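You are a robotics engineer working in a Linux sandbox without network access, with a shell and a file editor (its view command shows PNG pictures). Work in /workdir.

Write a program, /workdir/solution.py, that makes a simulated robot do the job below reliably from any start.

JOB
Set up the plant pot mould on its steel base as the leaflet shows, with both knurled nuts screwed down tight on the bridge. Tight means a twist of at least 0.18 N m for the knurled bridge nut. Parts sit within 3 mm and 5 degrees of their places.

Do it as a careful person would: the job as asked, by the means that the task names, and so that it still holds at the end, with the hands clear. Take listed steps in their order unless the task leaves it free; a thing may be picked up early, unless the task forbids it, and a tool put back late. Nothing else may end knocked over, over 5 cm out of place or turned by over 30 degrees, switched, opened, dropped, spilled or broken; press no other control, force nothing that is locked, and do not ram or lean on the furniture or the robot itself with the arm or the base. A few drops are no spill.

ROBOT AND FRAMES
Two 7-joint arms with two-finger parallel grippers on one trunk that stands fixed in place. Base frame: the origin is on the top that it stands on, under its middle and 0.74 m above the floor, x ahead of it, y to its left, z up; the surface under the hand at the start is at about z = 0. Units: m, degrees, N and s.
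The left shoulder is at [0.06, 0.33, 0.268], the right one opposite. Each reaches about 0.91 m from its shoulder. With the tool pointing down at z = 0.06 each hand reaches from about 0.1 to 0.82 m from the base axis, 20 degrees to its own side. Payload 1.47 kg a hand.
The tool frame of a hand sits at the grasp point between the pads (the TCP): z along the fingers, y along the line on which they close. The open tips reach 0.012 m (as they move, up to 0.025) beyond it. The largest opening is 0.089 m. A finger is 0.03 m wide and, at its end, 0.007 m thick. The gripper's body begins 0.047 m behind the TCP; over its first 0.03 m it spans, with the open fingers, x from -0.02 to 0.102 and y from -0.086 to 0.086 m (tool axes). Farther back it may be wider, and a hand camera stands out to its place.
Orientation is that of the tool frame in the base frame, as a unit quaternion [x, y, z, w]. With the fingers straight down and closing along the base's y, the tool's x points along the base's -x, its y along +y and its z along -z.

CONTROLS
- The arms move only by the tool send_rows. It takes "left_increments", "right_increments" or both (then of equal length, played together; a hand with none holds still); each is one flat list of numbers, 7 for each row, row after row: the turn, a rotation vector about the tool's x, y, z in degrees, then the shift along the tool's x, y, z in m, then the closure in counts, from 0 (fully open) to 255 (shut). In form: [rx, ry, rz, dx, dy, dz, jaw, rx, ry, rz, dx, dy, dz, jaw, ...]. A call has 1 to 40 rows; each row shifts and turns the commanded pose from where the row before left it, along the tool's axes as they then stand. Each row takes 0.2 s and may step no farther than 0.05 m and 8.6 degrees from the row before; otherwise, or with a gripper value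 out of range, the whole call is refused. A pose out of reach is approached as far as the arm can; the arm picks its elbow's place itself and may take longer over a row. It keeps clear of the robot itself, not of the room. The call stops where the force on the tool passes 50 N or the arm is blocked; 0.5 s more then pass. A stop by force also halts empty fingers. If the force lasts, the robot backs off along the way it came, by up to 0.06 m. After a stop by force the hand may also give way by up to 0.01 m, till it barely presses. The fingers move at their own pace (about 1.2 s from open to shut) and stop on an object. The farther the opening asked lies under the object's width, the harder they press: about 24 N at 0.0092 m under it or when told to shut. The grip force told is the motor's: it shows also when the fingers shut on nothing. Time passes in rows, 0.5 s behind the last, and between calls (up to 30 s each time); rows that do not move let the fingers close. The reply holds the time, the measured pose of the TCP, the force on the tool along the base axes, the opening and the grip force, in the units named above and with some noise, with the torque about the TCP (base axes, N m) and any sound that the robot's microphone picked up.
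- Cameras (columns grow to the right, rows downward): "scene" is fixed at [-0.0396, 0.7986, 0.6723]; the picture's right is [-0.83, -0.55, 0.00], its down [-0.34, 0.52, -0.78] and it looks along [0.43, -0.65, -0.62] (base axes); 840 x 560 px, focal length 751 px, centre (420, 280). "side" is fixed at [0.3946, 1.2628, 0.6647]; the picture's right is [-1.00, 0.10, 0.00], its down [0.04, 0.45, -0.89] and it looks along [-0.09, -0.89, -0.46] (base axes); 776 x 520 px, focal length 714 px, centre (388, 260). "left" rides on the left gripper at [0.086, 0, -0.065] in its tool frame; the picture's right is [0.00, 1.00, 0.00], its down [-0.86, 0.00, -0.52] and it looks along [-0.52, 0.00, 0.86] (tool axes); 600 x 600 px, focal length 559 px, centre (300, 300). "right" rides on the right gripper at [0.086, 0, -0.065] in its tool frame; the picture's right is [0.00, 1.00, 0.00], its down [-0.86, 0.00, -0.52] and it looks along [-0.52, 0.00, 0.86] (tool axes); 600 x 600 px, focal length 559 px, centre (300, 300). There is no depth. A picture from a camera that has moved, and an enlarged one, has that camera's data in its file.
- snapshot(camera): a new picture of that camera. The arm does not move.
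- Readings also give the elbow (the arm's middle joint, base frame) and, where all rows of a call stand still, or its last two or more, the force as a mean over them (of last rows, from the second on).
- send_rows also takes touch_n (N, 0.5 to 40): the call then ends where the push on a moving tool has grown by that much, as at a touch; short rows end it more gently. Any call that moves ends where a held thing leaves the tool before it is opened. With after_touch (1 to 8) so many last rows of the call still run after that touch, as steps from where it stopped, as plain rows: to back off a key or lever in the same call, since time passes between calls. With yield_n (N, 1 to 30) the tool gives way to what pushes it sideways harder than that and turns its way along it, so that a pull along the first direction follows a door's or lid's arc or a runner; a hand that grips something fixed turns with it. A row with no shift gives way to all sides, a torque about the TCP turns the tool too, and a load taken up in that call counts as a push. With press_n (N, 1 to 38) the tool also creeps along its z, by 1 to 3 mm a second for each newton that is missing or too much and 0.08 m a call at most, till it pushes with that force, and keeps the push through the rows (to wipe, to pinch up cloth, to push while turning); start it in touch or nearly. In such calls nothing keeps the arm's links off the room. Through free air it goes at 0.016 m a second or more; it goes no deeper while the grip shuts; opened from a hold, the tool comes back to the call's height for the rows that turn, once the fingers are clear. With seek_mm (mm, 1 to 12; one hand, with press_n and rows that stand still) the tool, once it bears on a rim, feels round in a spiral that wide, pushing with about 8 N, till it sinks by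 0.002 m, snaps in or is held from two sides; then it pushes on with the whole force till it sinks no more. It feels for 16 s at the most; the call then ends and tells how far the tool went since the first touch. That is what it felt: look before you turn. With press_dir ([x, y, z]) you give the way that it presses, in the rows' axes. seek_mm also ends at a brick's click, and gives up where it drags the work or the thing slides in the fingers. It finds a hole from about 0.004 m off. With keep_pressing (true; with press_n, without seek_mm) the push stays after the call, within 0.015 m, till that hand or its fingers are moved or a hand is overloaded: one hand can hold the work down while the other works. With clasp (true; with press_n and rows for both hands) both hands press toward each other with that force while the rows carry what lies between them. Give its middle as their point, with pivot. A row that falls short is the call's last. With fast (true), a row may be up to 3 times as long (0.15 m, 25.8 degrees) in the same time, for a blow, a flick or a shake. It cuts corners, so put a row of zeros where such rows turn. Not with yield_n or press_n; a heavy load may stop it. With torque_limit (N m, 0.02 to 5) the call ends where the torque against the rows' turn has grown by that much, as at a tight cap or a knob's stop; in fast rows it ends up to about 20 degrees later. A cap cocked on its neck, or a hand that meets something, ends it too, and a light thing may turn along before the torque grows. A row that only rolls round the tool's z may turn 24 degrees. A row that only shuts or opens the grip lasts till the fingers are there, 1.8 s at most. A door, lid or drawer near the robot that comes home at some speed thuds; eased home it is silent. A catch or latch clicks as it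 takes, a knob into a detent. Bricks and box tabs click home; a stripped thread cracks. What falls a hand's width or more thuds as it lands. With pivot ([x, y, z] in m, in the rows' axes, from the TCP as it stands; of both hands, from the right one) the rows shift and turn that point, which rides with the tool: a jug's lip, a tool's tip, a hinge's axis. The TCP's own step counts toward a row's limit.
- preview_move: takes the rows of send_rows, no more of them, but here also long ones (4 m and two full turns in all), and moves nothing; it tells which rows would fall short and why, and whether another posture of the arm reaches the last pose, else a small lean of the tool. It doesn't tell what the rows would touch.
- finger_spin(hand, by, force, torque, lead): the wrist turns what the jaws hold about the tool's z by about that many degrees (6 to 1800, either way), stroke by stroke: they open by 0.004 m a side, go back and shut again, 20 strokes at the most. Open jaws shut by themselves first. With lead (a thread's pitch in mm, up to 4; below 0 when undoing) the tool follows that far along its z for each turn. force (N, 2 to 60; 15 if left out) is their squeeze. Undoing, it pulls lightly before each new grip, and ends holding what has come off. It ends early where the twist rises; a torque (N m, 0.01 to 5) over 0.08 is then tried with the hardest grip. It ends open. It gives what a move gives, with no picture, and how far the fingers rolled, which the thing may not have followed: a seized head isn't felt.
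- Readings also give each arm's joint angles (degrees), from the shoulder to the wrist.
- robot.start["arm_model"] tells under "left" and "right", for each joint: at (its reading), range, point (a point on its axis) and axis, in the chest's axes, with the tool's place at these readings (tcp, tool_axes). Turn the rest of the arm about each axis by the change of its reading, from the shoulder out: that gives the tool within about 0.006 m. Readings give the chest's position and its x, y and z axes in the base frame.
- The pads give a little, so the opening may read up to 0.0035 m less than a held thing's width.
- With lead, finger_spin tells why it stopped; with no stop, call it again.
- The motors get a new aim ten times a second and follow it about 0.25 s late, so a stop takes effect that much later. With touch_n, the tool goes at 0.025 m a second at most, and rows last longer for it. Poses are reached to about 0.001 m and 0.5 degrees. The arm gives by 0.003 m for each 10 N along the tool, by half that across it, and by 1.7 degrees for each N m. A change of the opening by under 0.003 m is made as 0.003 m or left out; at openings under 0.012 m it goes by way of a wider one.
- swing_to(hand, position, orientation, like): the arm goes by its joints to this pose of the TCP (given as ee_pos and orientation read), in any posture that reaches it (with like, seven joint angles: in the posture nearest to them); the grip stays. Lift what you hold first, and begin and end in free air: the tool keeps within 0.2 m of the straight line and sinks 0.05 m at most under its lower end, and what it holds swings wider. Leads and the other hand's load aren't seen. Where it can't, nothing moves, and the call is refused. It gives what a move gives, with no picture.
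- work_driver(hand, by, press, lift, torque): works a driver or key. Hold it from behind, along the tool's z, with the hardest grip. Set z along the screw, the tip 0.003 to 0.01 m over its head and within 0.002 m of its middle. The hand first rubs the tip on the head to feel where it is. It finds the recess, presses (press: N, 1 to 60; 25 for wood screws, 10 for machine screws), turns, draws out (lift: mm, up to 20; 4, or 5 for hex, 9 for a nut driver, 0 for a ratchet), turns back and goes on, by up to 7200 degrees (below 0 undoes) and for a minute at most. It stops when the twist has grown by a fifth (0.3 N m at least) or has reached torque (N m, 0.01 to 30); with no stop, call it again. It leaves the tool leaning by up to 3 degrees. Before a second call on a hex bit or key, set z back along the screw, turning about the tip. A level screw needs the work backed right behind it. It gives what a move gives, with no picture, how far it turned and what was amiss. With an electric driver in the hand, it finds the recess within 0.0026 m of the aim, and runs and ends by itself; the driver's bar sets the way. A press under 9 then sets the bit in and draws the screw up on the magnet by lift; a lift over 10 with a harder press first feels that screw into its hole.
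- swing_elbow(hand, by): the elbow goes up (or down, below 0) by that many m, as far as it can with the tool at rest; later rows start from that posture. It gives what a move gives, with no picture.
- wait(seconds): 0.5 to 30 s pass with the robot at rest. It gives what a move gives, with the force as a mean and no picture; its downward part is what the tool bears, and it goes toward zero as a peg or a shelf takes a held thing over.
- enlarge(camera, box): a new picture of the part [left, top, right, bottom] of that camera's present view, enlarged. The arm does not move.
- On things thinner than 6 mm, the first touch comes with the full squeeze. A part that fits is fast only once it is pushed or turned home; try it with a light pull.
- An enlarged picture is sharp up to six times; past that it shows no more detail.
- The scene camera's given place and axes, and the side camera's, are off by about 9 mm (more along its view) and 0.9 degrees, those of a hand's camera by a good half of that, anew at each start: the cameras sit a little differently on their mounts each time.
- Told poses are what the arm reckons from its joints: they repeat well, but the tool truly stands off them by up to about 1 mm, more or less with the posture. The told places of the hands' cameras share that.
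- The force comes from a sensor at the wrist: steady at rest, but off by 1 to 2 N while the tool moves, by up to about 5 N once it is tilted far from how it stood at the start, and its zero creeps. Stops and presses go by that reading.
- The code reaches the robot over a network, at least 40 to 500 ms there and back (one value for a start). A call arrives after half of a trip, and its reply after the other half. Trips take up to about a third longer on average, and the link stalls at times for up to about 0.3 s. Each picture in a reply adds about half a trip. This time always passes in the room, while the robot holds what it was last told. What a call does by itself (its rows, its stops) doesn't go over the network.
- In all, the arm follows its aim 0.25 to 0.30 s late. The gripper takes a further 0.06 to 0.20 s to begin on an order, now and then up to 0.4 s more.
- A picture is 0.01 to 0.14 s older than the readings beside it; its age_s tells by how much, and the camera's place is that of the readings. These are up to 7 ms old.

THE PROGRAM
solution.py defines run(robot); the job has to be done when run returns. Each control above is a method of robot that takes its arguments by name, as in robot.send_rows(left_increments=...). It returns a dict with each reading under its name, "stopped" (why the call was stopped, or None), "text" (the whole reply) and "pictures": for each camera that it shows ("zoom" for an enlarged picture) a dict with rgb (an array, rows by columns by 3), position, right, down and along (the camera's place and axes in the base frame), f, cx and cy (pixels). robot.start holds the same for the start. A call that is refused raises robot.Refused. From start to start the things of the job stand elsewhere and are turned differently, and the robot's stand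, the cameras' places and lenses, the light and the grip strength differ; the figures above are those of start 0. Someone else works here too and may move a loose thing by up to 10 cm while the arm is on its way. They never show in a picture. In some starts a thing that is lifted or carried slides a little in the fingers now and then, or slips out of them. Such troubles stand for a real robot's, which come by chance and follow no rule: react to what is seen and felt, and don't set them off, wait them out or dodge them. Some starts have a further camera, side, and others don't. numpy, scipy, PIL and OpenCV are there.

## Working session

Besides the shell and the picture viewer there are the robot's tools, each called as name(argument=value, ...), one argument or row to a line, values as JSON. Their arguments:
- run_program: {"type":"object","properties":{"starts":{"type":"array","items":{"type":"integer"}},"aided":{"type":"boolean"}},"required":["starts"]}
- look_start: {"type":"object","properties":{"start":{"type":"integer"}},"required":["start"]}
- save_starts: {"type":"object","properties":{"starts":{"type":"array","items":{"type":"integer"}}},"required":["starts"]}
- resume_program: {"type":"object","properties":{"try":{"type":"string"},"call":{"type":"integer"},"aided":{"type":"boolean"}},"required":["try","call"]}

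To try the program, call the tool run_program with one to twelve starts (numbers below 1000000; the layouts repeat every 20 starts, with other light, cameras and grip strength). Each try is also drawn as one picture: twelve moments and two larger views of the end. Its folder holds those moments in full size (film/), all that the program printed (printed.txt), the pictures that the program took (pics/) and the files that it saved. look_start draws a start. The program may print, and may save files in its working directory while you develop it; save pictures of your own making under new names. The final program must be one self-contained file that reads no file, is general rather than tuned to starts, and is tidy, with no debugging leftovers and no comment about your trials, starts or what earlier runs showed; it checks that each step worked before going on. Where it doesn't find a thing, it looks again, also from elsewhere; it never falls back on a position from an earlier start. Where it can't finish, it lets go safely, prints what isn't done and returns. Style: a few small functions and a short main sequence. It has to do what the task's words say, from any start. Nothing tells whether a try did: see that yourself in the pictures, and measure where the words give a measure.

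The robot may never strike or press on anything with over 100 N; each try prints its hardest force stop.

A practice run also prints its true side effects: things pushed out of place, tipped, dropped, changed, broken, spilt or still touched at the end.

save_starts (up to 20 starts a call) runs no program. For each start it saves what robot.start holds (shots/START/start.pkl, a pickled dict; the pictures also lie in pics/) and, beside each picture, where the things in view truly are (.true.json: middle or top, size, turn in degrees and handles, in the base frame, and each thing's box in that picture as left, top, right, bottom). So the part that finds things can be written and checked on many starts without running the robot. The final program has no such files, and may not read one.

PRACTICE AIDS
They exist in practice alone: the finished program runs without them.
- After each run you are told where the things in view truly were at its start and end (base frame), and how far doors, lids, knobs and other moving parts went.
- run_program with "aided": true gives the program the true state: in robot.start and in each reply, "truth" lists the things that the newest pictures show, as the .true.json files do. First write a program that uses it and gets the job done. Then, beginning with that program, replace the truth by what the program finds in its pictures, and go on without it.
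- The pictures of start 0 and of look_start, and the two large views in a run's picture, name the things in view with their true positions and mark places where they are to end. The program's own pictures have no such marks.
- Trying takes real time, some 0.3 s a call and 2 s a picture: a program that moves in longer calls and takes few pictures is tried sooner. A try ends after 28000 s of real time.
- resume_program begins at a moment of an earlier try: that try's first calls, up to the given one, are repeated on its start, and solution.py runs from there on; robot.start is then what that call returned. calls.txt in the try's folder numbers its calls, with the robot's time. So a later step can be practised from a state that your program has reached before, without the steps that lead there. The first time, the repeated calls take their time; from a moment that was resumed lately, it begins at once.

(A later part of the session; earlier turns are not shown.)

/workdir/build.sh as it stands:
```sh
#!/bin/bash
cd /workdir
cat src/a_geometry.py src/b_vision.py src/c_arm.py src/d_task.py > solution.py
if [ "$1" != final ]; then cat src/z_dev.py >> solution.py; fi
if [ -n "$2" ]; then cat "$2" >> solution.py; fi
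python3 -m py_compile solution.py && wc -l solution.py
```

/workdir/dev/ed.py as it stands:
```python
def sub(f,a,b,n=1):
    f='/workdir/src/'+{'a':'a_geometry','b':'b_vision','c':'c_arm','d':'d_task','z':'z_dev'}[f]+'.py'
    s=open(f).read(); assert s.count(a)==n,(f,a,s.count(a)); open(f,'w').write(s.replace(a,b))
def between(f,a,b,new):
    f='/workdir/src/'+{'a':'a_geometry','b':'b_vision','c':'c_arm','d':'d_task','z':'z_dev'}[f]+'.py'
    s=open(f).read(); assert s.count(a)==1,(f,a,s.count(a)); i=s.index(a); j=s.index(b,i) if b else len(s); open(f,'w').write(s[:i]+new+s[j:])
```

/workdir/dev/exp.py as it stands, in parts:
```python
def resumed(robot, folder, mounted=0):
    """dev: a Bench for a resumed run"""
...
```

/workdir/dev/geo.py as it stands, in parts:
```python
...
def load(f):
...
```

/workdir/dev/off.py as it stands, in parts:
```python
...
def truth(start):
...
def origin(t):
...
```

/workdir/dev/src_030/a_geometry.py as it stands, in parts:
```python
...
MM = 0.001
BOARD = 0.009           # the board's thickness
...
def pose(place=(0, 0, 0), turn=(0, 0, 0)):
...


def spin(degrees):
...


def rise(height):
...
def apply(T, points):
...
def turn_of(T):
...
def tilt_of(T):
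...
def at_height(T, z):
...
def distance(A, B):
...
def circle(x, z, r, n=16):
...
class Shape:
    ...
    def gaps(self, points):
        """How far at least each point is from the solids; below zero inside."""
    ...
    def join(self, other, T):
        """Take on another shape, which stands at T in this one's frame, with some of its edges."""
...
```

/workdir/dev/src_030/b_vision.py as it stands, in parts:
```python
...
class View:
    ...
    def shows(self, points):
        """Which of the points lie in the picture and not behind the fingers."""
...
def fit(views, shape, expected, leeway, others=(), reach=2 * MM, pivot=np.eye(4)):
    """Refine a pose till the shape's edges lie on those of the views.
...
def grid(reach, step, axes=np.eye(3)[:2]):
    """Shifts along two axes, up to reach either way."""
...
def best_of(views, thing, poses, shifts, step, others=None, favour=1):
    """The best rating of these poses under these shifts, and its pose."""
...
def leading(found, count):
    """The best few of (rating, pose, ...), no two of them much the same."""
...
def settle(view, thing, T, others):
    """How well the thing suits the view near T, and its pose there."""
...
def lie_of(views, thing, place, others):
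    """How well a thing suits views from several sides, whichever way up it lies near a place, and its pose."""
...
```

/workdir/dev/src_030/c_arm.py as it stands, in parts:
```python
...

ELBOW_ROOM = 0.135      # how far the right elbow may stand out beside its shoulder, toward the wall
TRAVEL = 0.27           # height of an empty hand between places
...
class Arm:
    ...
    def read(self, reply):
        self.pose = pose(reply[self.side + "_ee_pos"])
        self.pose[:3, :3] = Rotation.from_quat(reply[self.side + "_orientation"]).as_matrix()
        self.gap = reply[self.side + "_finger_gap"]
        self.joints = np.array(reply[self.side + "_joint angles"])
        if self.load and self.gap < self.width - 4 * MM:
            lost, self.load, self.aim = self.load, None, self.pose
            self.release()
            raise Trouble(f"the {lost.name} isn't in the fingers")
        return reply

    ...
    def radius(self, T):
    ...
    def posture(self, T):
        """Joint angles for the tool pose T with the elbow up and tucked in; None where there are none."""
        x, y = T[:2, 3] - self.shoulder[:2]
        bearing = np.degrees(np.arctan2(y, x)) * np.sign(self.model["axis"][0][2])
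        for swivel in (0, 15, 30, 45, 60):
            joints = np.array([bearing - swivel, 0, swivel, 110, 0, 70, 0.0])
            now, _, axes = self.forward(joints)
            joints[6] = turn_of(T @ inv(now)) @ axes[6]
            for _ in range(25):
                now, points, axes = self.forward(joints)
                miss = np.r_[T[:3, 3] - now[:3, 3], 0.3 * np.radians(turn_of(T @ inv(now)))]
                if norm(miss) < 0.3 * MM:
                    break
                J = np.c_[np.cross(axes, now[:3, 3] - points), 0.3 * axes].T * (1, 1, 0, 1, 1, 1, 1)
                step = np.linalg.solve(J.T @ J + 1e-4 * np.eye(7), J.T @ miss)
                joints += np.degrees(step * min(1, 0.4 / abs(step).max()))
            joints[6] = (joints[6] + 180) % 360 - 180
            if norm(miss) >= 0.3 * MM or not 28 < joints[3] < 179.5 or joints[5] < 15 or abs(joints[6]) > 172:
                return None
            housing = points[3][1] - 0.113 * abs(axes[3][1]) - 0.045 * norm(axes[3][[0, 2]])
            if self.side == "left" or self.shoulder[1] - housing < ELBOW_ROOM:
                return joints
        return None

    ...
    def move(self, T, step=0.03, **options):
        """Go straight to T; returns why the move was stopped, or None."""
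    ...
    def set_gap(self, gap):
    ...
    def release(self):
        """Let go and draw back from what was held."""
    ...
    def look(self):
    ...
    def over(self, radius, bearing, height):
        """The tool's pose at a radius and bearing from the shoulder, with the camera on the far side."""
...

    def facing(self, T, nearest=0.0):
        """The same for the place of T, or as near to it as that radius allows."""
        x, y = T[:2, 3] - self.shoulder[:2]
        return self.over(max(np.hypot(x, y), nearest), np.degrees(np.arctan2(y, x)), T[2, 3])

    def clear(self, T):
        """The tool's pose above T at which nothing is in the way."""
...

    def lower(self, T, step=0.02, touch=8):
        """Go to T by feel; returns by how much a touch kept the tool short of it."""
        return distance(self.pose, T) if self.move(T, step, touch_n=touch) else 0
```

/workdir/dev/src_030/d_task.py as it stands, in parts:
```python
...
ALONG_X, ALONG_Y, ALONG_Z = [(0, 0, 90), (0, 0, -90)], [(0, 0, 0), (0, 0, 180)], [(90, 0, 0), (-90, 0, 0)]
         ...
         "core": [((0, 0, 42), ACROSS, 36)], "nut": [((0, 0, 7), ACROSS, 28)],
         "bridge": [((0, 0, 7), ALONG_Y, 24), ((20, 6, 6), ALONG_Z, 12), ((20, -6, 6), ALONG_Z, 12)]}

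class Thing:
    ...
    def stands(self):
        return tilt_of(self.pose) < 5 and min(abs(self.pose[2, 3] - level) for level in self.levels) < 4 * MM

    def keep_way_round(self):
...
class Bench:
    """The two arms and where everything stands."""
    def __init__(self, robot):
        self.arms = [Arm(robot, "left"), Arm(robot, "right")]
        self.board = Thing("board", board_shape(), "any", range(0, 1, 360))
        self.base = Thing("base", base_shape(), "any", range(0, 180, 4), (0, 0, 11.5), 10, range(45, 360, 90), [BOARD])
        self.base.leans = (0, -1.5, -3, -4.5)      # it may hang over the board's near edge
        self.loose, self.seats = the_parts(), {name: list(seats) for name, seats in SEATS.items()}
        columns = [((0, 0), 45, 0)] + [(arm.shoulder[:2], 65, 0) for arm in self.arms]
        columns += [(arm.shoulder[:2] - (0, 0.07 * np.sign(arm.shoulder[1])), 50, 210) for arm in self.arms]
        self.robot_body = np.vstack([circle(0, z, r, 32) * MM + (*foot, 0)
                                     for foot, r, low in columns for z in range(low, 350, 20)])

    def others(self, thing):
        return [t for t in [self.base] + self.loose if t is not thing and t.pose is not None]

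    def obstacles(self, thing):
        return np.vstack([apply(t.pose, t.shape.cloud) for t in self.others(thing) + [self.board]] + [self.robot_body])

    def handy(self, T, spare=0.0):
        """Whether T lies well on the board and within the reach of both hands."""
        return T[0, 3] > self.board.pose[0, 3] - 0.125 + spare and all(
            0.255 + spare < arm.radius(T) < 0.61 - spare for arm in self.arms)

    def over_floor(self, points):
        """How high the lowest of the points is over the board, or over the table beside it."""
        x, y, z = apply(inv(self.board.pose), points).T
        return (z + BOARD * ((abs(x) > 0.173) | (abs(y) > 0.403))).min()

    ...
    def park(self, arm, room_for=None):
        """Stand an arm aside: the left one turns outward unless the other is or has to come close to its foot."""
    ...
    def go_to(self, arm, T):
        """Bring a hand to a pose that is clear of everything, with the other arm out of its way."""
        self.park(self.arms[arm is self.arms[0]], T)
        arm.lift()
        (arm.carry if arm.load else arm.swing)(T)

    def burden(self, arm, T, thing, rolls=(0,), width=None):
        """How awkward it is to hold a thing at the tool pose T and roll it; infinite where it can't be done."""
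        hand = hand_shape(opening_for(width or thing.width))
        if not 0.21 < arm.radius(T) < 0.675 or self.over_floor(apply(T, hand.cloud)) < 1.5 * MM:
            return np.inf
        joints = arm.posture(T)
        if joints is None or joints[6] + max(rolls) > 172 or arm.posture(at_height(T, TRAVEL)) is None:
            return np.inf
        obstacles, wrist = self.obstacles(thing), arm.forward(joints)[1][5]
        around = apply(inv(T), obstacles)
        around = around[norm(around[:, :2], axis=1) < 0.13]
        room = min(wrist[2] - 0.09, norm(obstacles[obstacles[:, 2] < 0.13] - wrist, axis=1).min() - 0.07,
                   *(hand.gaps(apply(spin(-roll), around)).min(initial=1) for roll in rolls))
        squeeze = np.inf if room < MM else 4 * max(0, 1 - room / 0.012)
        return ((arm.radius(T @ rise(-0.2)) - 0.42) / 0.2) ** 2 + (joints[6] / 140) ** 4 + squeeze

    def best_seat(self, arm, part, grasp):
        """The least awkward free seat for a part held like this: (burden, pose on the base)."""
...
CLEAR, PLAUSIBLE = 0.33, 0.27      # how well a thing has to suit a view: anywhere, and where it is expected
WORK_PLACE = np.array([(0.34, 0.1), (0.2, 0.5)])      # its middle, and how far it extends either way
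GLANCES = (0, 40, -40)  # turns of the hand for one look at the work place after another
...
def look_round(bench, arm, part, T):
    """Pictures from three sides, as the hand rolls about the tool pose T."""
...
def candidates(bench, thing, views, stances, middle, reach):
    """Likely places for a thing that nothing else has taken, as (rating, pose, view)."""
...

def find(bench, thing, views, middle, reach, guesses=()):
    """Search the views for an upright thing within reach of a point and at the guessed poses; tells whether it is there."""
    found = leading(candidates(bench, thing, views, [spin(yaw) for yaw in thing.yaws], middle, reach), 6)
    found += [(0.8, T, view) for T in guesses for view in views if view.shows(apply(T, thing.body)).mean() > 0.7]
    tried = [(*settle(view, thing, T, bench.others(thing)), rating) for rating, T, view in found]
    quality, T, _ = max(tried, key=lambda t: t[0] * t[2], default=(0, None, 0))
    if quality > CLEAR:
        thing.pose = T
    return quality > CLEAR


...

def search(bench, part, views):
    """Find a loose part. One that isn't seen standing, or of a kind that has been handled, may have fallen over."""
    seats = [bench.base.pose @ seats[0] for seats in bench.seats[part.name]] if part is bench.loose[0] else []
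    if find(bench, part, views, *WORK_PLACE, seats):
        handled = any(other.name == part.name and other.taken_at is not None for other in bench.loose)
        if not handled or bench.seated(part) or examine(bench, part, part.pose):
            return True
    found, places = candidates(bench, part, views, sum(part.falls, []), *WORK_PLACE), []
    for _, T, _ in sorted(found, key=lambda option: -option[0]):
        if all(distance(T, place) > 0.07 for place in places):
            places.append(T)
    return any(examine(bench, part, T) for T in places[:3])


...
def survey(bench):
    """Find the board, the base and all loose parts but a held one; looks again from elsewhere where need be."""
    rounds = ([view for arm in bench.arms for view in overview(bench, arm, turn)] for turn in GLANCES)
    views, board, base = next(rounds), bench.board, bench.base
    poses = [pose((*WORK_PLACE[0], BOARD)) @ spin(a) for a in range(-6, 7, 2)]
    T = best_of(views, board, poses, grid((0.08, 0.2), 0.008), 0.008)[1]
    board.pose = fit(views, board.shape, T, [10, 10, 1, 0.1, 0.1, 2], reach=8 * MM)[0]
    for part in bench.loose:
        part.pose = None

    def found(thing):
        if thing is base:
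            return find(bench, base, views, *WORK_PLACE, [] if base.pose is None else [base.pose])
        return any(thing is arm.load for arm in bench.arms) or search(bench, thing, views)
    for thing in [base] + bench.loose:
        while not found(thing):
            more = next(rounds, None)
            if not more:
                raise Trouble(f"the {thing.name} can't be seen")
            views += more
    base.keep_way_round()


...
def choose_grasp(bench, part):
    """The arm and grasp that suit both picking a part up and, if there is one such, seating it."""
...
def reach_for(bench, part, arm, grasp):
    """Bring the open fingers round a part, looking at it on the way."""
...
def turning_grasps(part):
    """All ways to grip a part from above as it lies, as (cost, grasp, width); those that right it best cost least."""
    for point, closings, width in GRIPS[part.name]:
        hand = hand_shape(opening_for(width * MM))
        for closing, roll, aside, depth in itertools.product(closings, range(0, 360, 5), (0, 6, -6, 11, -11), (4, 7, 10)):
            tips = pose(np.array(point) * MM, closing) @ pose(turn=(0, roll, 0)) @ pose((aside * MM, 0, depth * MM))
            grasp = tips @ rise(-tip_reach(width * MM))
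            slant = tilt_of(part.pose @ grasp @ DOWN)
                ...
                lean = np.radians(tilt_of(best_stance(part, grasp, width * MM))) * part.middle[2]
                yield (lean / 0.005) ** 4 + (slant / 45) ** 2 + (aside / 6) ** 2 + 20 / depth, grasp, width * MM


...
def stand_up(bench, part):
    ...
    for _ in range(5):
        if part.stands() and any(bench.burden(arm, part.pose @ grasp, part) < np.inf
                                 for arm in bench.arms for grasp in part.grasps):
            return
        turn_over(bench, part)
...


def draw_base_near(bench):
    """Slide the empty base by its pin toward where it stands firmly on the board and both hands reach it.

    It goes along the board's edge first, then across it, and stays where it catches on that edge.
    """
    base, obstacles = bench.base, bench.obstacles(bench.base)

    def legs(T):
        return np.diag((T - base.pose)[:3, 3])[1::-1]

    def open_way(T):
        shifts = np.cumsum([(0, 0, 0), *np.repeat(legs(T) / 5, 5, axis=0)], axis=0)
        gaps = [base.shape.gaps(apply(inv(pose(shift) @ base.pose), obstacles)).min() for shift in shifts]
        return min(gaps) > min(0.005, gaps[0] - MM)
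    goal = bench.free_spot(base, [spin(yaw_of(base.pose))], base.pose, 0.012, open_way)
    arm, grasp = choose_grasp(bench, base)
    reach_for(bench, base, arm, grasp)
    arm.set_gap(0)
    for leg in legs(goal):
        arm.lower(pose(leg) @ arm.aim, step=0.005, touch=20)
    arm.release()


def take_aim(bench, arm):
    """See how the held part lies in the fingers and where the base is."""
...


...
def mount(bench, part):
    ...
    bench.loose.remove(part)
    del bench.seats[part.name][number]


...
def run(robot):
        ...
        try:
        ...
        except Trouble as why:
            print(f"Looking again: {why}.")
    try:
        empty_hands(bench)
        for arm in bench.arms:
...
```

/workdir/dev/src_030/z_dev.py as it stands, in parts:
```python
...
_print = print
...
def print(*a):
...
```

View /workdir/dev/a.png

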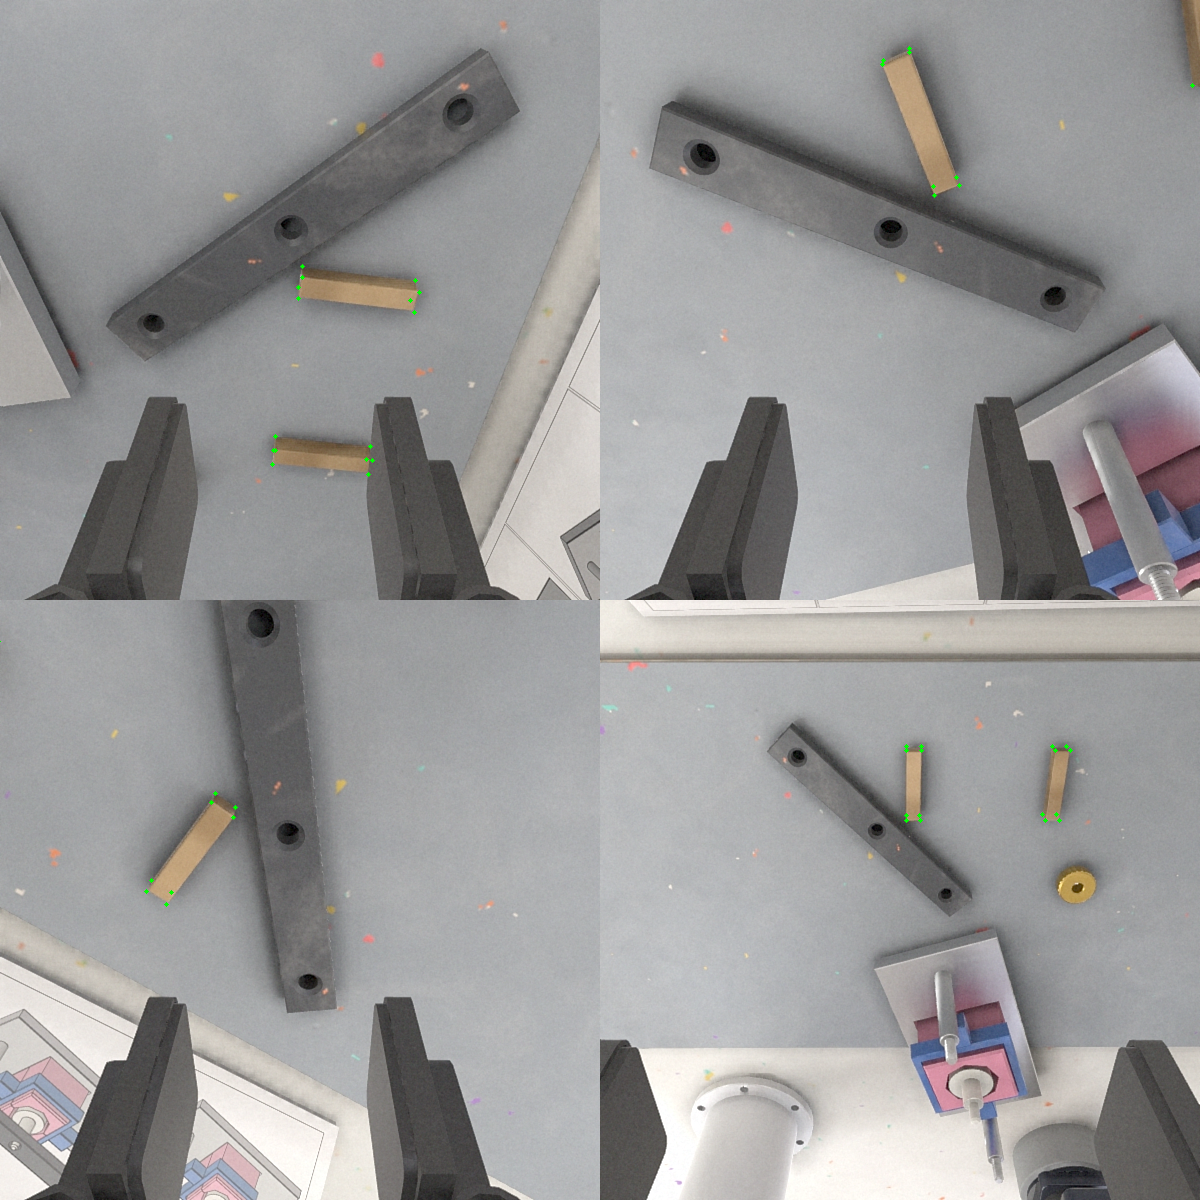

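```bash
cd /workdir; grep -n "" runs/030_start38/calls.txt | awk -F: '$1>78 && $1<95' | cut -c1-150; python3 - <<'E'
import json,glob
for s in range(20):
    out={}
    for f in glob.glob(f'shots/{s}/pics/*.true.json'):
        for t in json.load(open(f))['things']: out[t['name']]=t
    b=out['steel mould base']; bo=out.get('pot mould work board'); c=out.get('pot core')
    print(s,[round(x,3) for x in b['centre'][:2]],round(b['yaw']),'board',[round(x,3) for x in bo['centre'][:2]],'core',c and [round(x,2) for x in c['centre'][:2]])
E
```

```text
79:79 190.3 s send_rows
80:80 191.6 s send_rows
81:81 196.4 s send_rows
82:82 198.4 s send_rows
83:83 199.8 s send_rows
84:84 201.6 s send_rows
85:85 204.4 s send_rows
86:86 208.3 s swing_to
87:87 210.4 s swing_to
88:88 211.6 s wait
89:89 211.8 s snapshot
90:90 214.4 s swing_to
91:91 215.6 s wait
92:92 215.8 s snapshot
93:93 218.7 s swing_to
94:94 221.0 s swing_to
0 [0.275, 0.098] 58 board [0.339, 0.116] core [0.31, -0.21]
1 [0.222, 0.116] -123 board [0.339, 0.116] core [0.41, -0.2]
2 [0.205, 0.112] 3 board [0.339, 0.166] core [0.42, -0.06]
3 [0.255, 0.102] 25 board [0.339, 0.116] core [0.39, -0.23]
4 [0.189, 0.138] -80 board [0.339, 0.116] core [0.43, -0.19]
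5 [0.217, 0.148] 80 board [0.339, 0.116] core [0.34, -0.22]
6 [0.211, 0.139] -137 board [0.339, 0.116] core [0.51, -0.15]
7 [0.269, 0.017] -69 board [0.339, 0.016] core [0.36, -0.29]
8 [0.198, 0.185] 5 board [0.339, 0.116] core [0.38, -0.12]
9 [0.18, 0.165] 4 board [0.339, 0.116] core [0.38, -0.25]
10 [0.247, 0.052] 4 board [0.339, 0.116] core [0.4, -0.13]
11 [0.218, 0.166] 36 board [0.341, 0.141] core [0.33, -0.14]
12 [0.249, 0.145] 76 board [0.339, 0.116] core [0.47, -0.15]
13 [0.241, 0.103] -160 board [0.339, 0.156] core [0.34, -0.18]
14 [0.199, 0.165] -19 board [0.339, 0.116] core [0.37, -0.24]
15 [0.201, 0.065] 84 board [0.339, 0.066] core [0.3, -0.26]
16 [0.266, 0.172] 166 board [0.339, 0.116] core [0.39, -0.21]
17 [0.277, 0.048] -4 board [0.339, 0.116] core [0.44, -0.21]
18 [0.179, 0.242] 91 board [0.339, 0.116] core [0.33, -0.18]
19 [0.263, 0.12] -171 board [0.339, 0.116] core [0.39, -0.23]
```

```bash
cd /workdir/dev; cat resume.py - > exp.py <<'E'


def run(robot):
    bench = resumed(robot, "030_start38")
    arm = bench.arms[1]
    arm.closure = 255
    def go(shift, **k):
        r = arm.move(pose(shift) @ arm.aim, step=0.005, **k)
        _print(shift, (arm.pose[:3, 3] * 1000).round(1), r and r[:40])
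    go((0, -0.09, 0), touch_n=20)
    go((0.02, 0, 0), touch_n=20)
    for _ in range(3):
        go((0, 0, 0.002))
        go((0.015, 0, 0), touch_n=20)
    go((0.015, 0, 0), touch_n=20)
    arm.release()
E
cd ..; ./build.sh dev dev/exp.py
```

```text
1370 solution.py
```

resume_program(
  try="030_start38",
  call=80,
)

```text
start 38: the program ran to its end; ended at 211 s after 11 calls; force stops 0; side effects: none; picture: runs/031_start38/film.png
truly, at the start (base frame, m): steel mould base middle [0.178, 0.242, 0.061], turned 91.0 degrees; silicone mould half middle [0.279, 0.306, 0.037], turned -70.0 degrees; silicone mould half middle [0.279, -0.074, 0.037], turned 75.0 degrees; clamping collar middle [0.449, 0.367, 0.017], turned -64.0 degrees; pot core middle [0.329, -0.185, 0.05], turned -142.0 degrees; core bridge middle [0.429, 0.116, 0.025], turned -90.0 degrees; knurled bridge nut middle [0.378, -0.027, 0.016], turned 126.0 degrees; knurled bridge nut middle [0.333, 0.026, 0.016], turned 178.0 degrees; pot mould work board middle [0.339, 0.116, 0.01], turned -90.0 degrees; pot mould leaflet middle [0.637, 0.08, 0.133], turned -90.0 degrees
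truly, at the end (base frame, m): steel mould base middle [0.236, 0.145, 0.062], turned 90.0 degrees; silicone mould half middle [0.317, 0.297, 0.037], turned -70.0 degrees; silicone mould half middle [0.314, -0.083, 0.037], turned 74.0 degrees; clamping collar middle [0.486, 0.358, 0.017], turned -64.0 degrees; pot core middle [0.363, -0.194, 0.05], turned -142.0 degrees; core bridge middle [0.464, 0.107, 0.025], turned -91.0 degrees; knurled bridge nut middle [0.413, -0.036, 0.016], turned 126.0 degrees; knurled bridge nut middle [0.368, 0.017, 0.016], turned 177.0 degrees; pot mould work board middle [0.376, 0.107, 0.01], turned -90.0 degrees; pot mould leaflet middle [0.642, 0.079, 0.133], turned -90.0 degrees
(0, -0.09, 0) [180.8 157.7  46.1] None
(0.02, 0, 0) [187.2 156.2  46.1] None
(0, 0, 0.002) [187.3 156.1  46.1] None
(0.015, 0, 0) [201.6 153.   46.1] None
(0, 0, 0.002) [201.7 153.   46.1] None
(0.015, 0, 0) [217.8 153.7  47.8] None
(0, 0, 0.002) [217.8 153.7  47.8] None
(0.015, 0, 0) [232.1 151.8  48.1] None
(0.015, 0, 0) [244.2 151.6  48.6] None
```

```bash
cd /workdir; cut -c1-150 runs/031_start38/log.txt | grep right
```

```text
[192s 128r]   right at [180.4 242.5  44.8] yaw 46.5 tilt [0.11 0.05] F [-1.5  1.6 -0.3] gap 10.0 J [75, 35, 4, 100, -3, 45, -146] 
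[196s 137r]   right at [180.8 157.7  46.1] yaw 46.7 tilt [ 0.92 -0.1 ] F [-1.9 12.8  0.1] gap 10.0 J [72, 22, 4, 122, -2, 36, -149] 
[198s 140r]   right at [187.2 156.2  46.1] yaw 47.4 tilt [0.41 1.06] F [-17.8   6.2   1.2] gap 10.0 J [70, 22, 5, 121, -1, 37, -152] 
[199s 141r]   right at [187.3 156.1  46.1] yaw 47.5 tilt [0.41 1.06] F [-18.8   6.6  -0.2] gap 10.0 J [70, 22, 5, 121, -1, 37, -152] 
[201s 143r]   right at [201.6 153.   46.1] yaw 47.3 tilt [-0.1   1.08] F [-19.8   2.3   1.4] gap 10.0 J [69, 22, 4, 120, -1, 38, -153] 
[202s 146r]   right at [201.7 153.   46.1] yaw 47.3 tilt [0.01 1.13] F [-19.    4.5  -2.8] gap 10.0 J [69, 22, 4, 120, -1, 38, -153] 
[203s 148r]   right at [217.8 153.7  47.8] yaw 47.0 tilt [0.11 1.17] F [-16.9   5.4  -2. ] gap 10.0 J [67, 23, 4, 119, -1, 38, -155] 
[204s 149r]   right at [217.8 153.7  47.8] yaw 47.0 tilt [0.05 1.02] F [-16.1   6.8  -5.8] gap 10.0 J [67, 23, 4, 119, -1, 38, -155] 
[206s 152r]   right at [232.1 151.8  48.1] yaw 47.0 tilt [-0.14  1.19] F [-17.5   4.8  -3.7] gap 10.0 J [68, 23, 2, 118, 1, 39, -158] 
[207s 154r]   right at [244.2 151.6  48.6] yaw 47.2 tilt [-0.28  1.5 ] F [-21.5   1.4  -2.1] gap 10.0 J [67, 24, 2, 117, 1, 40, -159] 
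[209s 155r]   right at [244.2 151.6  48.5] yaw 47.0 tilt [-0.43  1.56] F [0.  0.2 0.1] gap 23.5 J [67, 24, 2, 117, 1, 40, -159] 
[211s 157r]   right at [261.  150.   92.5] yaw 46.1 tilt [ 0.15 -0.06] F [ 0.3  0.2 -0.2] gap 23.5 J [66, 19, 2, 116, -1, 45, -158] 
```

```bash
cd /workdir/dev; python3 - <<'E'
from ed import *
# --- arms
sub('c','ELBOW_ROOM = 0.135      # how far the right elbow may stand out beside its shoulder, toward the wall','WALL = -0.5             # the right arm keeps this side of the wall beside it')
sub('c','if self.side == "left" or self.shoulder[1] - housing < ELBOW_ROOM:','if housing > WALL + 0.035:')
sub('c','lost, self.load, self.aim = self.load, None, self.pose\n','lost, self.load, self.aim = self.load, None, self.pose\n            lost.pose = None\n')
between('c','    def lower(self',None,'''    def lower(self, T, step=0.02, touch=8):
        """Go to T by feel; returns by how much a touch, or the arm's reach, kept the tool short of it."""
        self.move(T, step, touch_n=touch)
        return 0 if self.aim is T else distance(self.pose, T)
''')
sub('c','''    def facing(self, T, nearest=0.0):
        """The same for the place of T, or as near to it as that radius allows."""
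        x, y = T[:2, 3] - self.shoulder[:2]
        return self.over(max(np.hypot(x, y), nearest), np.degrees(np.arctan2(y, x)), T[2, 3])
''','''    def facing(self, T, nearest=0.0):
        """The same for the place of T, or as near to it as that radius allows."""
        x, y = T[:2, 3] - self.shoulder[:2]
        return self.over(max(np.hypot(x, y), nearest), np.degrees(np.arctan2(y, x)), T[2, 3])
''')
# --- parts
sub('d','''         "bridge": [((0, 0, 7), ALONG_Y, 24), ((20, 6, 6), ALONG_Z, 12), ((20, -6, 6), ALONG_Z, 12)]}''',
'''         "bridge": [((x, 0, 7), ALONG_Y, 24) for x in (0, 35, -35)] + [((20, y, 6), ALONG_Z, 12) for y in (6, -6)]}''')
# --- bench
between('d','        columns = [((0, 0), 45, 0)]','    def others(self','''        columns = [((0, 0), 45, 0)] + [(arm.shoulder[:2], 65, 0) for arm in self.arms]
        columns += [(arm.shoulder[:2] - (0, 0.07 * np.sign(arm.shoulder[1])), 50, 210) for arm in self.arms]
        wall = grid(0.3, 0.02, np.eye(3)[::2]) + (0.3, WALL, 0.3)
        self.fixed = np.vstack([wall] + [circle(0, z, r, 32) * MM + (*foot, 0)
                                         for foot, r, low in columns for z in range(low, 350, 20)])
        self.errand, self.setbacks = None, []       # the arm and pose last gone for, and those that ended in trouble

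''')
sub('d','+ [self.robot_body])','+ [self.fixed])')
between('d','    def handy(self','    def over_floor','''    def handy(self, T, spare=0.0):
        """Whether T lies well within the reach of both hands."""
        return all(0.255 + spare < arm.radius(T) < 0.61 - spare for arm in self.arms)

''')
sub('d','''        self.park(self.arms[arm is self.arms[0]], T)
''','''        self.errand = arm, T
        self.park(self.arms[arm is self.arms[0]], T)
''')
sub('d','''        if not 0.21 < arm.radius(T) < 0.675 or self.over_floor(apply(T, hand.cloud)) < 1.5 * MM:
            return np.inf
''','''        cramped = arm.radius(T @ rise(-0.2)) < 0.21 or arm.side == "left" and T[1, 3] < -0.15
        if cramped or arm.radius(T) > 0.675 or self.over_floor(apply(T, hand.cloud)) < 1.5 * MM:
            return np.inf
''')
sub('d','''        return ((arm.radius(T @ rise(-0.2)) - 0.42) / 0.2) ** 2 + (joints[6] / 140) ** 4 + squeeze
''','''        doubt = sum(4 / (1 + norm(turn_of(inv(T) @ F)) / 15) for other, F in self.setbacks
                    if other is arm and norm((T - F)[:2, 3]) < 0.05)
        return ((arm.radius(T @ rise(-0.2)) - 0.42) / 0.2) ** 2 + (joints[6] / 140) ** 4 + squeeze + doubt
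''')
# --- finding
sub('d','''WORK_PLACE = np.array([(0.34, 0.1), (0.2, 0.5)])      # its middle, and how far it extends either way''',
'''WORK_PLACE = np.array([(0.3, 0.075), (0.275, 0.575)])      # its middle, and how far it extends either way''')
between('d','def find(bench','def search(','''def confirm(bench, thing, found):
    """Take the best of the (rating, pose, view) for an upright thing's pose, if it bears a closer look."""
    tried = [(*settle(view, thing, T, bench.others(thing)), rating) for rating, T, view in found]
    quality, T, _ = max(tried, key=lambda t: t[0] * t[2], default=(0, None, 0))
    thing.pose = T if quality > CLEAR else None
    return quality > CLEAR


def guess(thing, views, poses):
    return [(0.8, T, view) for T in poses for view in views if view.shows(apply(T, thing.body)).mean() > 0.7]


def find(bench, thing, views, middle, reach, poses=()):
    """Search the views for an upright thing within reach of a point and at the given poses; tells whether it is there."""
    found = candidates(bench, thing, views, [spin(yaw) for yaw in thing.yaws], middle, reach)
    return confirm(bench, thing, leading(found, 6) + guess(thing, views, poses))


def examine(bench, part, T):
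    """See from close by whether a part is near T, and how it lies."""
    place, looks = pose(apply(T, part.middle)), []
    for arm, slant, away in itertools.product(bench.arms, (0, 20, -20, -40), (0.13, 0.06)[:1 + (part.name == "nut")]):
        T = arm.facing(place) @ pose(turn=(0, slant, 0)) @ rise(-away)
        cost = np.inf if arm.load else bench.burden(arm, T, part, range(-120, 121, 30))
        looks.append((cost + abs(slant) / 10 + away * 100, arm, T))
    cost, arm, T = min(looks, key=lambda look: look[0])
    part.pose = None
    if cost < np.inf:
        quality, T = lie_of(list(look_round(bench, arm, part, T)), part, place[:2, 3], bench.others(part))
        if part.name in ("collar", "bridge") and tilt_of(T) > 90:      # these are the same either way up
            T = T @ pose(part.middle, (180, 0, 0)) @ pose(-part.middle)
        part.pose = T if quality > PLAUSIBLE else None
    return part.pose is not None


''')
between('d','    poses = [pose((*WORK_PLACE[0], BOARD))','    for thing in [base] + bench.loose:','''    poses = [pose((0.34, 0.1, BOARD)) @ spin(a) for a in range(-6, 7, 2)]
    T = best_of(views, board, poses, grid((0.08, 0.2), 0.008), 0.008)[1]
    board.pose = at_height(fit(views, board.shape, T, [10, 10, 1, 0.1, 0.1, 2], reach=8 * MM)[0], BOARD)
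    for part in bench.loose:
        confirm(bench, part, guess(part, views, [part.pose] if part.pose is not None and part.stands() else []))

    def found(thing):
        if thing is base:
            return find(bench, base, views, *WORK_PLACE, [] if base.pose is None else [base.pose])
        return thing.pose is not None or any(thing is arm.load for arm in bench.arms) or search(bench, thing, views)
''')
# --- handling
sub('d','any(bench.burden(arm, part.pose @ grasp, part) < np.inf\n','any(bench.burden(arm, part.pose @ grasp, part) < 10\n')
sub('d','''                yield (lean / 0.005) ** 4 + (slant / 45) ** 2 + (aside / 6) ** 2 + 20 / depth, grasp, width * MM''',
'''                hold = (aside / 6) ** 2 + 20 / depth + (point[0] / 30) ** 2
                yield (lean / 0.005) ** 4 + (slant / 45) ** 2 + hold, grasp, width * MM''')
between('d','def draw_base_near','def take_aim','''def draw_base_near(bench):
    """Slide the empty base by its pin toward where both hands reach it: along the board, as it may catch on its edge."""
    base, obstacles, shift = bench.base, bench.obstacles(bench.base), np.eye(4)

    def room(shift):
        return base.shape.gaps(apply(inv(shift @ base.pose), obstacles)).min()
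    for y in np.linspace(0, -base.pose[1, 3], 40):
        if bench.handy(shift @ base.pose, 0.01) or room(pose((0, y, 0))) < min(0.008, room(np.eye(4)) - MM):
            break
        shift = pose((0, y, 0))
    if abs(shift[1, 3]) > 0.012:
        arm, grasp = choose_grasp(bench, base)
        reach_for(bench, base, arm, grasp)
        arm.set_gap(0)
        arm.lower(shift @ arm.aim, step=0.005, touch=16)
        base.pose = arm.pose @ inv(grasp)
        arm.release()
        survey(bench)


''')
sub('d','''        draw_base_near(bench)
        survey(bench)
''','''        draw_base_near(bench)
''')
sub('d','''    del bench.seats[part.name][number]
''','''    bench.setbacks.clear()
    del bench.seats[part.name][number]
''')
sub('d','''            print(f"Looking again: {why}.")
''','''            print(f"Looking again: {why}.")
            bench.setbacks.append(bench.errand)
''')
E
grep -n "WORK_PLACE\|robot_body\|ELBOW" ../src/*.py
```

```text
../src/d_task.py:176:WORK_PLACE = np.array([(0.3, 0.075), (0.275, 0.575)])      # its middle, and how far it extends either way
../src/d_task.py:244:    if find(bench, part, views, *WORK_PLACE, seats):
../src/d_task.py:248:    found, places = candidates(bench, part, views, sum(part.falls, []), *WORK_PLACE), []
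../src/d_task.py:304:            return find(bench, base, views, *WORK_PLACE, [] if base.pose is None else [base.pose])
```

```bash
cd /workdir/dev; python3 - <<'E'
from ed import *
sub('d','''WORK_PLACE = np.array([(0.3, 0.075), (0.275, 0.575)])      # its middle, and how far it extends either way''',
'''WORK_PLACE = np.array([(0.34, 0.1), (0.2, 0.5)])      # its middle, and how far it extends either way
TABLE = np.array([(0.3, 0.075), (0.275, 0.575)])        # the same for where a dropped part may get to''')
sub('d','sum(part.falls, []), *WORK_PLACE)','sum(part.falls, []), *TABLE)')
sub('d','pose((0.34, 0.1, BOARD))','pose((*WORK_PLACE[0], BOARD))')
sub('d','''    thing.pose = T if quality > CLEAR else None
''','''    if quality > CLEAR:
        thing.pose = T
''')
sub('d','''        confirm(bench, part, guess(part, views, [part.pose] if part.pose is not None and part.stands() else []))
''','''        if not (part.stands() and confirm(bench, part, guess(part, views, [part.pose]))):
            part.pose = None
''')
sub('d','''        return tilt_of(self.pose) < 5 and min(abs(self.pose[2, 3] - level) for level in self.levels) < 4 * MM
''','''        return self.pose is not None and tilt_of(self.pose) < 5 and abs(self.pose[2, 3] - self.levels).min() < 4 * MM
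''')
E
cat > t32.py <<'E'
# seat burdens after the planned drag, for all layouts
from off import *
import off
st=pickle.load(open('/workdir/shots/0/start.pkl','rb'))
class R: start=st
def setup(s):
    b=Bench(R); tr=truth(s); used=set()
    for t in tr:
        n=t['name']
        if 'board' in n: b.board.pose=pose((*t['centre'][:2],BOARD))
        elif 'base' in n: b.base.pose=pose((*t['centre'][:2],BOARD))@spin(t['yaw'])
        else:
            for p in b.loose:
                if p.pose is None and p.name==[w for w in ('half','collar','nut','bridge','core','leaflet') if w in n][0]:
                    p.pose=at_height(origin(t),0.019 if p.name=='bridge' else BOARD); break
    return b
def job(s):
    b=setup(s); y0=b.base.pose[1,3]; info=[]
    off.reach_for=lambda *a:0; off.survey=lambda *a:0
    for arm in b.arms:
        def low(T,arm=arm,**k): arm.pose=T
        arm.set_gap=lambda g:0; arm.lower=low; arm.release=lambda:0
    def rf(b,part,arm,grasp): arm.aim=part.pose@grasp
    off.reach_for=rf
    if not b.handy(b.base.pose): draw_base_near(b)
    out=[]
    for part in list(b.loose):
        res=[min(b.best_seat(a,part,g)[0] for g in part.grasps[:2]) for a in b.arms]
        if part.name=='nut':
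            res=[min(b.burden(a,b.base.pose@T@part.grasps[0],part,(0,45,90)) for T in b.seats['nut'][0]) for a in b.arms]
            res+=[b.burden(a,a.facing(b.base.pose@b.seats['nut'][0][0]@part.grasps[0]),part,(0,45,90,135)) for a in b.arms]
        out.append(part.name[:2]+' '+'/'.join('%.1f'%r for r in res))
        b.base.shape.join(part.shape,b.seats[part.name][0][0]); b.loose.remove(part); del b.seats[part.name][0]
    return f"{s} x {b.base.pose[0,3]:.3f} y {y0:.3f}->{b.base.pose[1,3]:.3f} "+' '.join(out)
if __name__=='__main__':
    from multiprocessing import Pool
    for r in Pool(2).imap(job,range(20)): print(r)
E
time python3 t32.py
```

```text
0 x 0.275 y 0.098->0.098 ha 1.2/1.2 ha 2.4/2.5 co 1.6/1.3 co 2.9/2.7 br 0.7/0.4 nu 3.2/3.3/3.2/3.3 nu 3.0/2.8/3.0/2.8
1 x 0.222 y 0.116->0.116 ha 1.4/1.2 ha 3.0/2.4 co 1.8/1.3 co 3.2/2.7 br 1.0/0.4 nu 3.2/2.8/3.2/2.8 nu 3.5/3.2/3.5/3.2
2 x 0.205 y 0.112->0.112 ha 1.5/1.0 ha 2.8/2.3 co 1.9/1.3 co 3.2/2.6 br 1.0/0.4 nu 3.1/3.0/3.1/3.0 nu 3.7/2.8/3.7/2.8
3 x 0.255 y 0.102->0.102 ha 1.3/1.1 ha 2.5/2.3 co 1.6/1.3 co 2.9/2.7 br 0.8/0.4 nu 3.0/3.1/3.0/3.1 nu 3.3/2.8/3.3/2.8
4 x 0.189 y 0.138->0.096 ha 1.6/1.1 ha 3.0/2.3 co 1.8/1.2 co 3.2/2.6 br 0.9/0.4 nu 3.0/2.9/3.0/2.9 nu inf/3.0/inf/3.0
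5 x 0.217 y 0.148->0.114 ha 1.5/1.2 ha 2.7/2.4 co 1.8/1.3 co 3.2/2.6 br 0.9/0.4 nu 3.8/3.2/3.8/3.2 nu 3.1/2.8/3.1/2.8
6 x 0.211 y 0.139->0.110 ha 1.4/1.1 ha 3.0/2.4 co 1.9/1.3 co 3.2/2.6 br 1.0/0.4 nu 3.3/2.8/3.3/2.8 nu 3.4/3.1/3.4/3.1
7 x 0.269 y 0.017->0.017 ha 1.1/1.0 ha 2.4/2.3 co 1.2/1.2 co 2.6/2.6 br 0.4/0.4 nu 2.8/2.9/2.8/2.9 nu 3.2/2.9/3.2/2.9
8 x 0.198 y 0.185->0.100 ha 1.4/1.0 ha 2.7/2.3 co 1.8/1.3 co 3.2/2.6 br 1.0/0.4 nu 3.1/2.9/3.1/2.9 nu 3.6/2.8/3.6/2.8
9 x 0.180 y 0.165->0.093 ha 1.5/1.0 ha 2.7/2.3 co 1.8/1.3 co 3.2/2.6 br 1.0/0.4 nu 3.2/2.9/3.2/2.9 nu 3.8/2.8/inf/2.8
10 x 0.247 y 0.052->0.052 ha 1.1/1.0 ha 2.4/2.3 co 1.4/1.2 co 2.8/2.6 br 0.5/0.4 nu 2.9/2.9/2.9/2.9 nu 3.2/2.8/3.2/2.8
11 x 0.218 y 0.166->0.115 ha 1.4/1.1 ha 2.7/2.3 co 2.0/1.3 co 3.2/2.6 br 1.1/0.4 nu 3.3/3.2/3.3/3.2 nu 3.3/2.8/3.3/2.8
12 x 0.249 y 0.145->0.145 ha 1.5/1.3 ha 2.7/2.6 co 1.8/1.4 co 3.2/2.8 br 1.0/0.5 nu 3.7/3.5/3.7/3.5 nu 3.1/2.8/3.1/2.8
13 x 0.241 y 0.103->0.103 ha 1.3/1.0 ha 2.8/2.4 co 1.7/1.3 co 3.0/2.6 br 0.8/0.4 nu 3.3/2.8/3.3/2.8 nu 3.1/3.1/3.1/3.1
14 x 0.199 y 0.165->0.102 ha 1.5/1.0 ha 2.8/2.3 co 1.8/1.4 co 3.2/2.6 br 0.9/0.5 nu 3.0/2.9/3.0/2.9 nu 3.9/2.9/3.9/2.9
15 x 0.201 y 0.065->0.065 ha 1.3/1.1 ha 2.6/2.3 co 1.6/1.2 co 2.9/2.6 br 0.7/0.3 nu 3.6/3.0/3.6/3.0 nu 2.9/3.0/2.9/3.0
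16 x 0.266 y 0.172->0.172 ha 1.6/1.3 ha 3.0/2.8 co 1.8/1.7 co 3.2/3.0 br 1.0/0.8 nu inf/3.2/inf/3.2 nu 3.0/3.3/3.0/3.3
17 x 0.277 y 0.048->0.048 ha 1.1/1.0 ha 2.3/2.3 co 1.3/1.3 co 2.7/2.6 br 0.5/0.4 nu 2.8/2.9/2.8/2.9 nu 3.1/2.8/3.1/2.8
18 x 0.179 y 0.242->0.093 ha 1.6/1.1 ha 2.8/2.3 co 1.8/1.2 co 3.2/2.6 br 0.9/0.3 nu inf/3.0/inf/3.0 nu 3.0/2.9/3.0/2.9
19 x 0.263 y 0.120->0.120 ha 1.3/1.1 ha 2.8/2.5 co 1.6/1.4 co 3.0/2.7 br 0.8/0.5 nu 3.5/2.9/3.5/2.9 nu 3.0/3.2/3.0/3.2
real	2m46.293s
user	5m24.099s
sys	0m5.036s
```

```bash
cd /workdir; ./build.sh
```

```text
1343 solution.py
```

run_program(
  starts=[9,18],
)

```text
start 9: the program ran to its end; ended at 3182 s after 838 calls; force stops 0; side effects: none; picture: runs/032_start9/film.png
truly, at the start (base frame, m): steel mould base middle [0.18, 0.165, 0.061], turned 4.0 degrees; silicone mould half middle [0.279, 0.306, 0.037], turned -70.0 degrees; silicone mould half middle [0.279, -0.074, 0.037], turned 75.0 degrees; clamping collar middle [0.428, 0.405, 0.017], turned -173.0 degrees; pot core middle [0.375, -0.246, 0.05], turned -125.0 degrees; core bridge middle [0.429, 0.116, 0.025], turned -90.0 degrees; knurled bridge nut middle [0.35, 0.04, 0.016], turned 69.0 degrees; knurled bridge nut middle [0.466, -0.185, 0.016], turned -135.0 degrees; pot mould work board middle [0.339, 0.116, 0.01], turned -90.0 degrees; pot mould leaflet middle [0.634, 0.126, 0.133], turned -89.0 degrees
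truly, at the end (base frame, m): steel mould base middle [0.172, 0.101, 0.061], turned 10.0 degrees; silicone mould half middle [0.175, 0.083, 0.045], turned -170.0 degrees; silicone mould half middle [0.169, 0.118, 0.045], turned 10.0 degrees; clamping collar middle [0.171, 0.101, 0.059], turned -169.0 degrees; pot core middle [0.172, 0.101, 0.07], turned -84.0 degrees; core bridge middle [0.171, 0.101, 0.102], turned -170.0 degrees; knurled bridge nut middle [0.097, 0.088, 0.112], turned 77.0 degrees; knurled bridge nut middle [0.466, -0.185, 0.016], turned -135.0 degrees; pot mould leaflet middle [0.634, 0.126, 0.133], turned -89.0 degrees; pot mould work board middle [0.339, 0.116, 0.01], turned -90.0 degrees
[755s] Looking again: the nut doesn't sit right.
[831s] Looking again: the nut isn't in the fingers.
[1048s] Looking again: the nut doesn't sit right.
[1217s] Looking again: the nut doesn't sit right.
[1300s] Looking again: the nut doesn't sit right.
[1466s] Looking again: the nut doesn't sit right.
[1536s] Looking again: the nut isn't in the fingers.
[1666s] Looking again: the nut doesn't sit right.
[1782s] Looking again: the nut doesn't sit right.
[1865s] Looking again: the nut doesn't sit right.
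[2106s] Looking again: the nut doesn't sit right.
[2187s] Looking again: the nut doesn't sit right.
[2273s] Looking again: the nut doesn't sit right.
[2358s] Looking again: the nut doesn't sit right.
[2442s] Looking again: the nut doesn't sit right.
[2701s] Looking again: the nut doesn't come tight.
[2799s] Looking again: the nut doesn't sit right.
[2906s] Looking again: the nut doesn't sit right.
[3097s] Looking again: the nut doesn't sit right.
[3176s] Looking again: the nut doesn't sit right.
[3182s] Not done: nut, nut

start 18: the program ran to its end; ended at 1131 s after 385 calls; force stops 0; side effects: none; picture: runs/032_start18/film.png
truly, at the start (base frame, m): steel mould base middle [0.179, 0.242, 0.061], turned 91.0 degrees; silicone mould half middle [0.279, 0.306, 0.037], turned -70.0 degrees; silicone mould half middle [0.279, -0.074, 0.037], turned 75.0 degrees; clamping collar middle [0.449, 0.367, 0.017], turned -64.0 degrees; pot core middle [0.329, -0.185, 0.05], turned -142.0 degrees; core bridge middle [0.429, 0.116, 0.025], turned -90.0 degrees; knurled bridge nut middle [0.378, -0.027, 0.016], turned 126.0 degrees; knurled bridge nut middle [0.333, 0.026, 0.016], turned 178.0 degrees; pot mould work board middle [0.339, 0.116, 0.01], turned -90.0 degrees; pot mould leaflet middle [0.637, 0.08, 0.133], turned -90.0 degrees
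truly, at the end (base frame, m): steel mould base middle [0.179, 0.093, 0.062], turned 99.0 degrees; silicone mould half middle [0.198, 0.096, 0.047], turned -81.0 degrees; silicone mould half middle [0.162, 0.09, 0.045], turned 99.0 degrees; clamping collar middle [0.179, 0.093, 0.06], turned -81.0 degrees; pot core middle [0.178, 0.093, 0.07], turned -103.0 degrees; core bridge middle [0.176, 0.093, 0.102], turned -81.0 degrees; knurled bridge nut middle [0.164, 0.167, 0.114], turned 174.0 degrees; knurled bridge nut middle [0.188, 0.019, 0.116], turned -165.0 degrees; pot mould leaflet middle [0.637, 0.08, 0.133], turned -90.0 degrees; pot mould work board middle [0.339, 0.116, 0.01], turned -90.0 degrees
[254s] Looking again: the half isn't where it was.
[506s] Looking again: the core doesn't sit right.
[1131s] The mould is set up.
```

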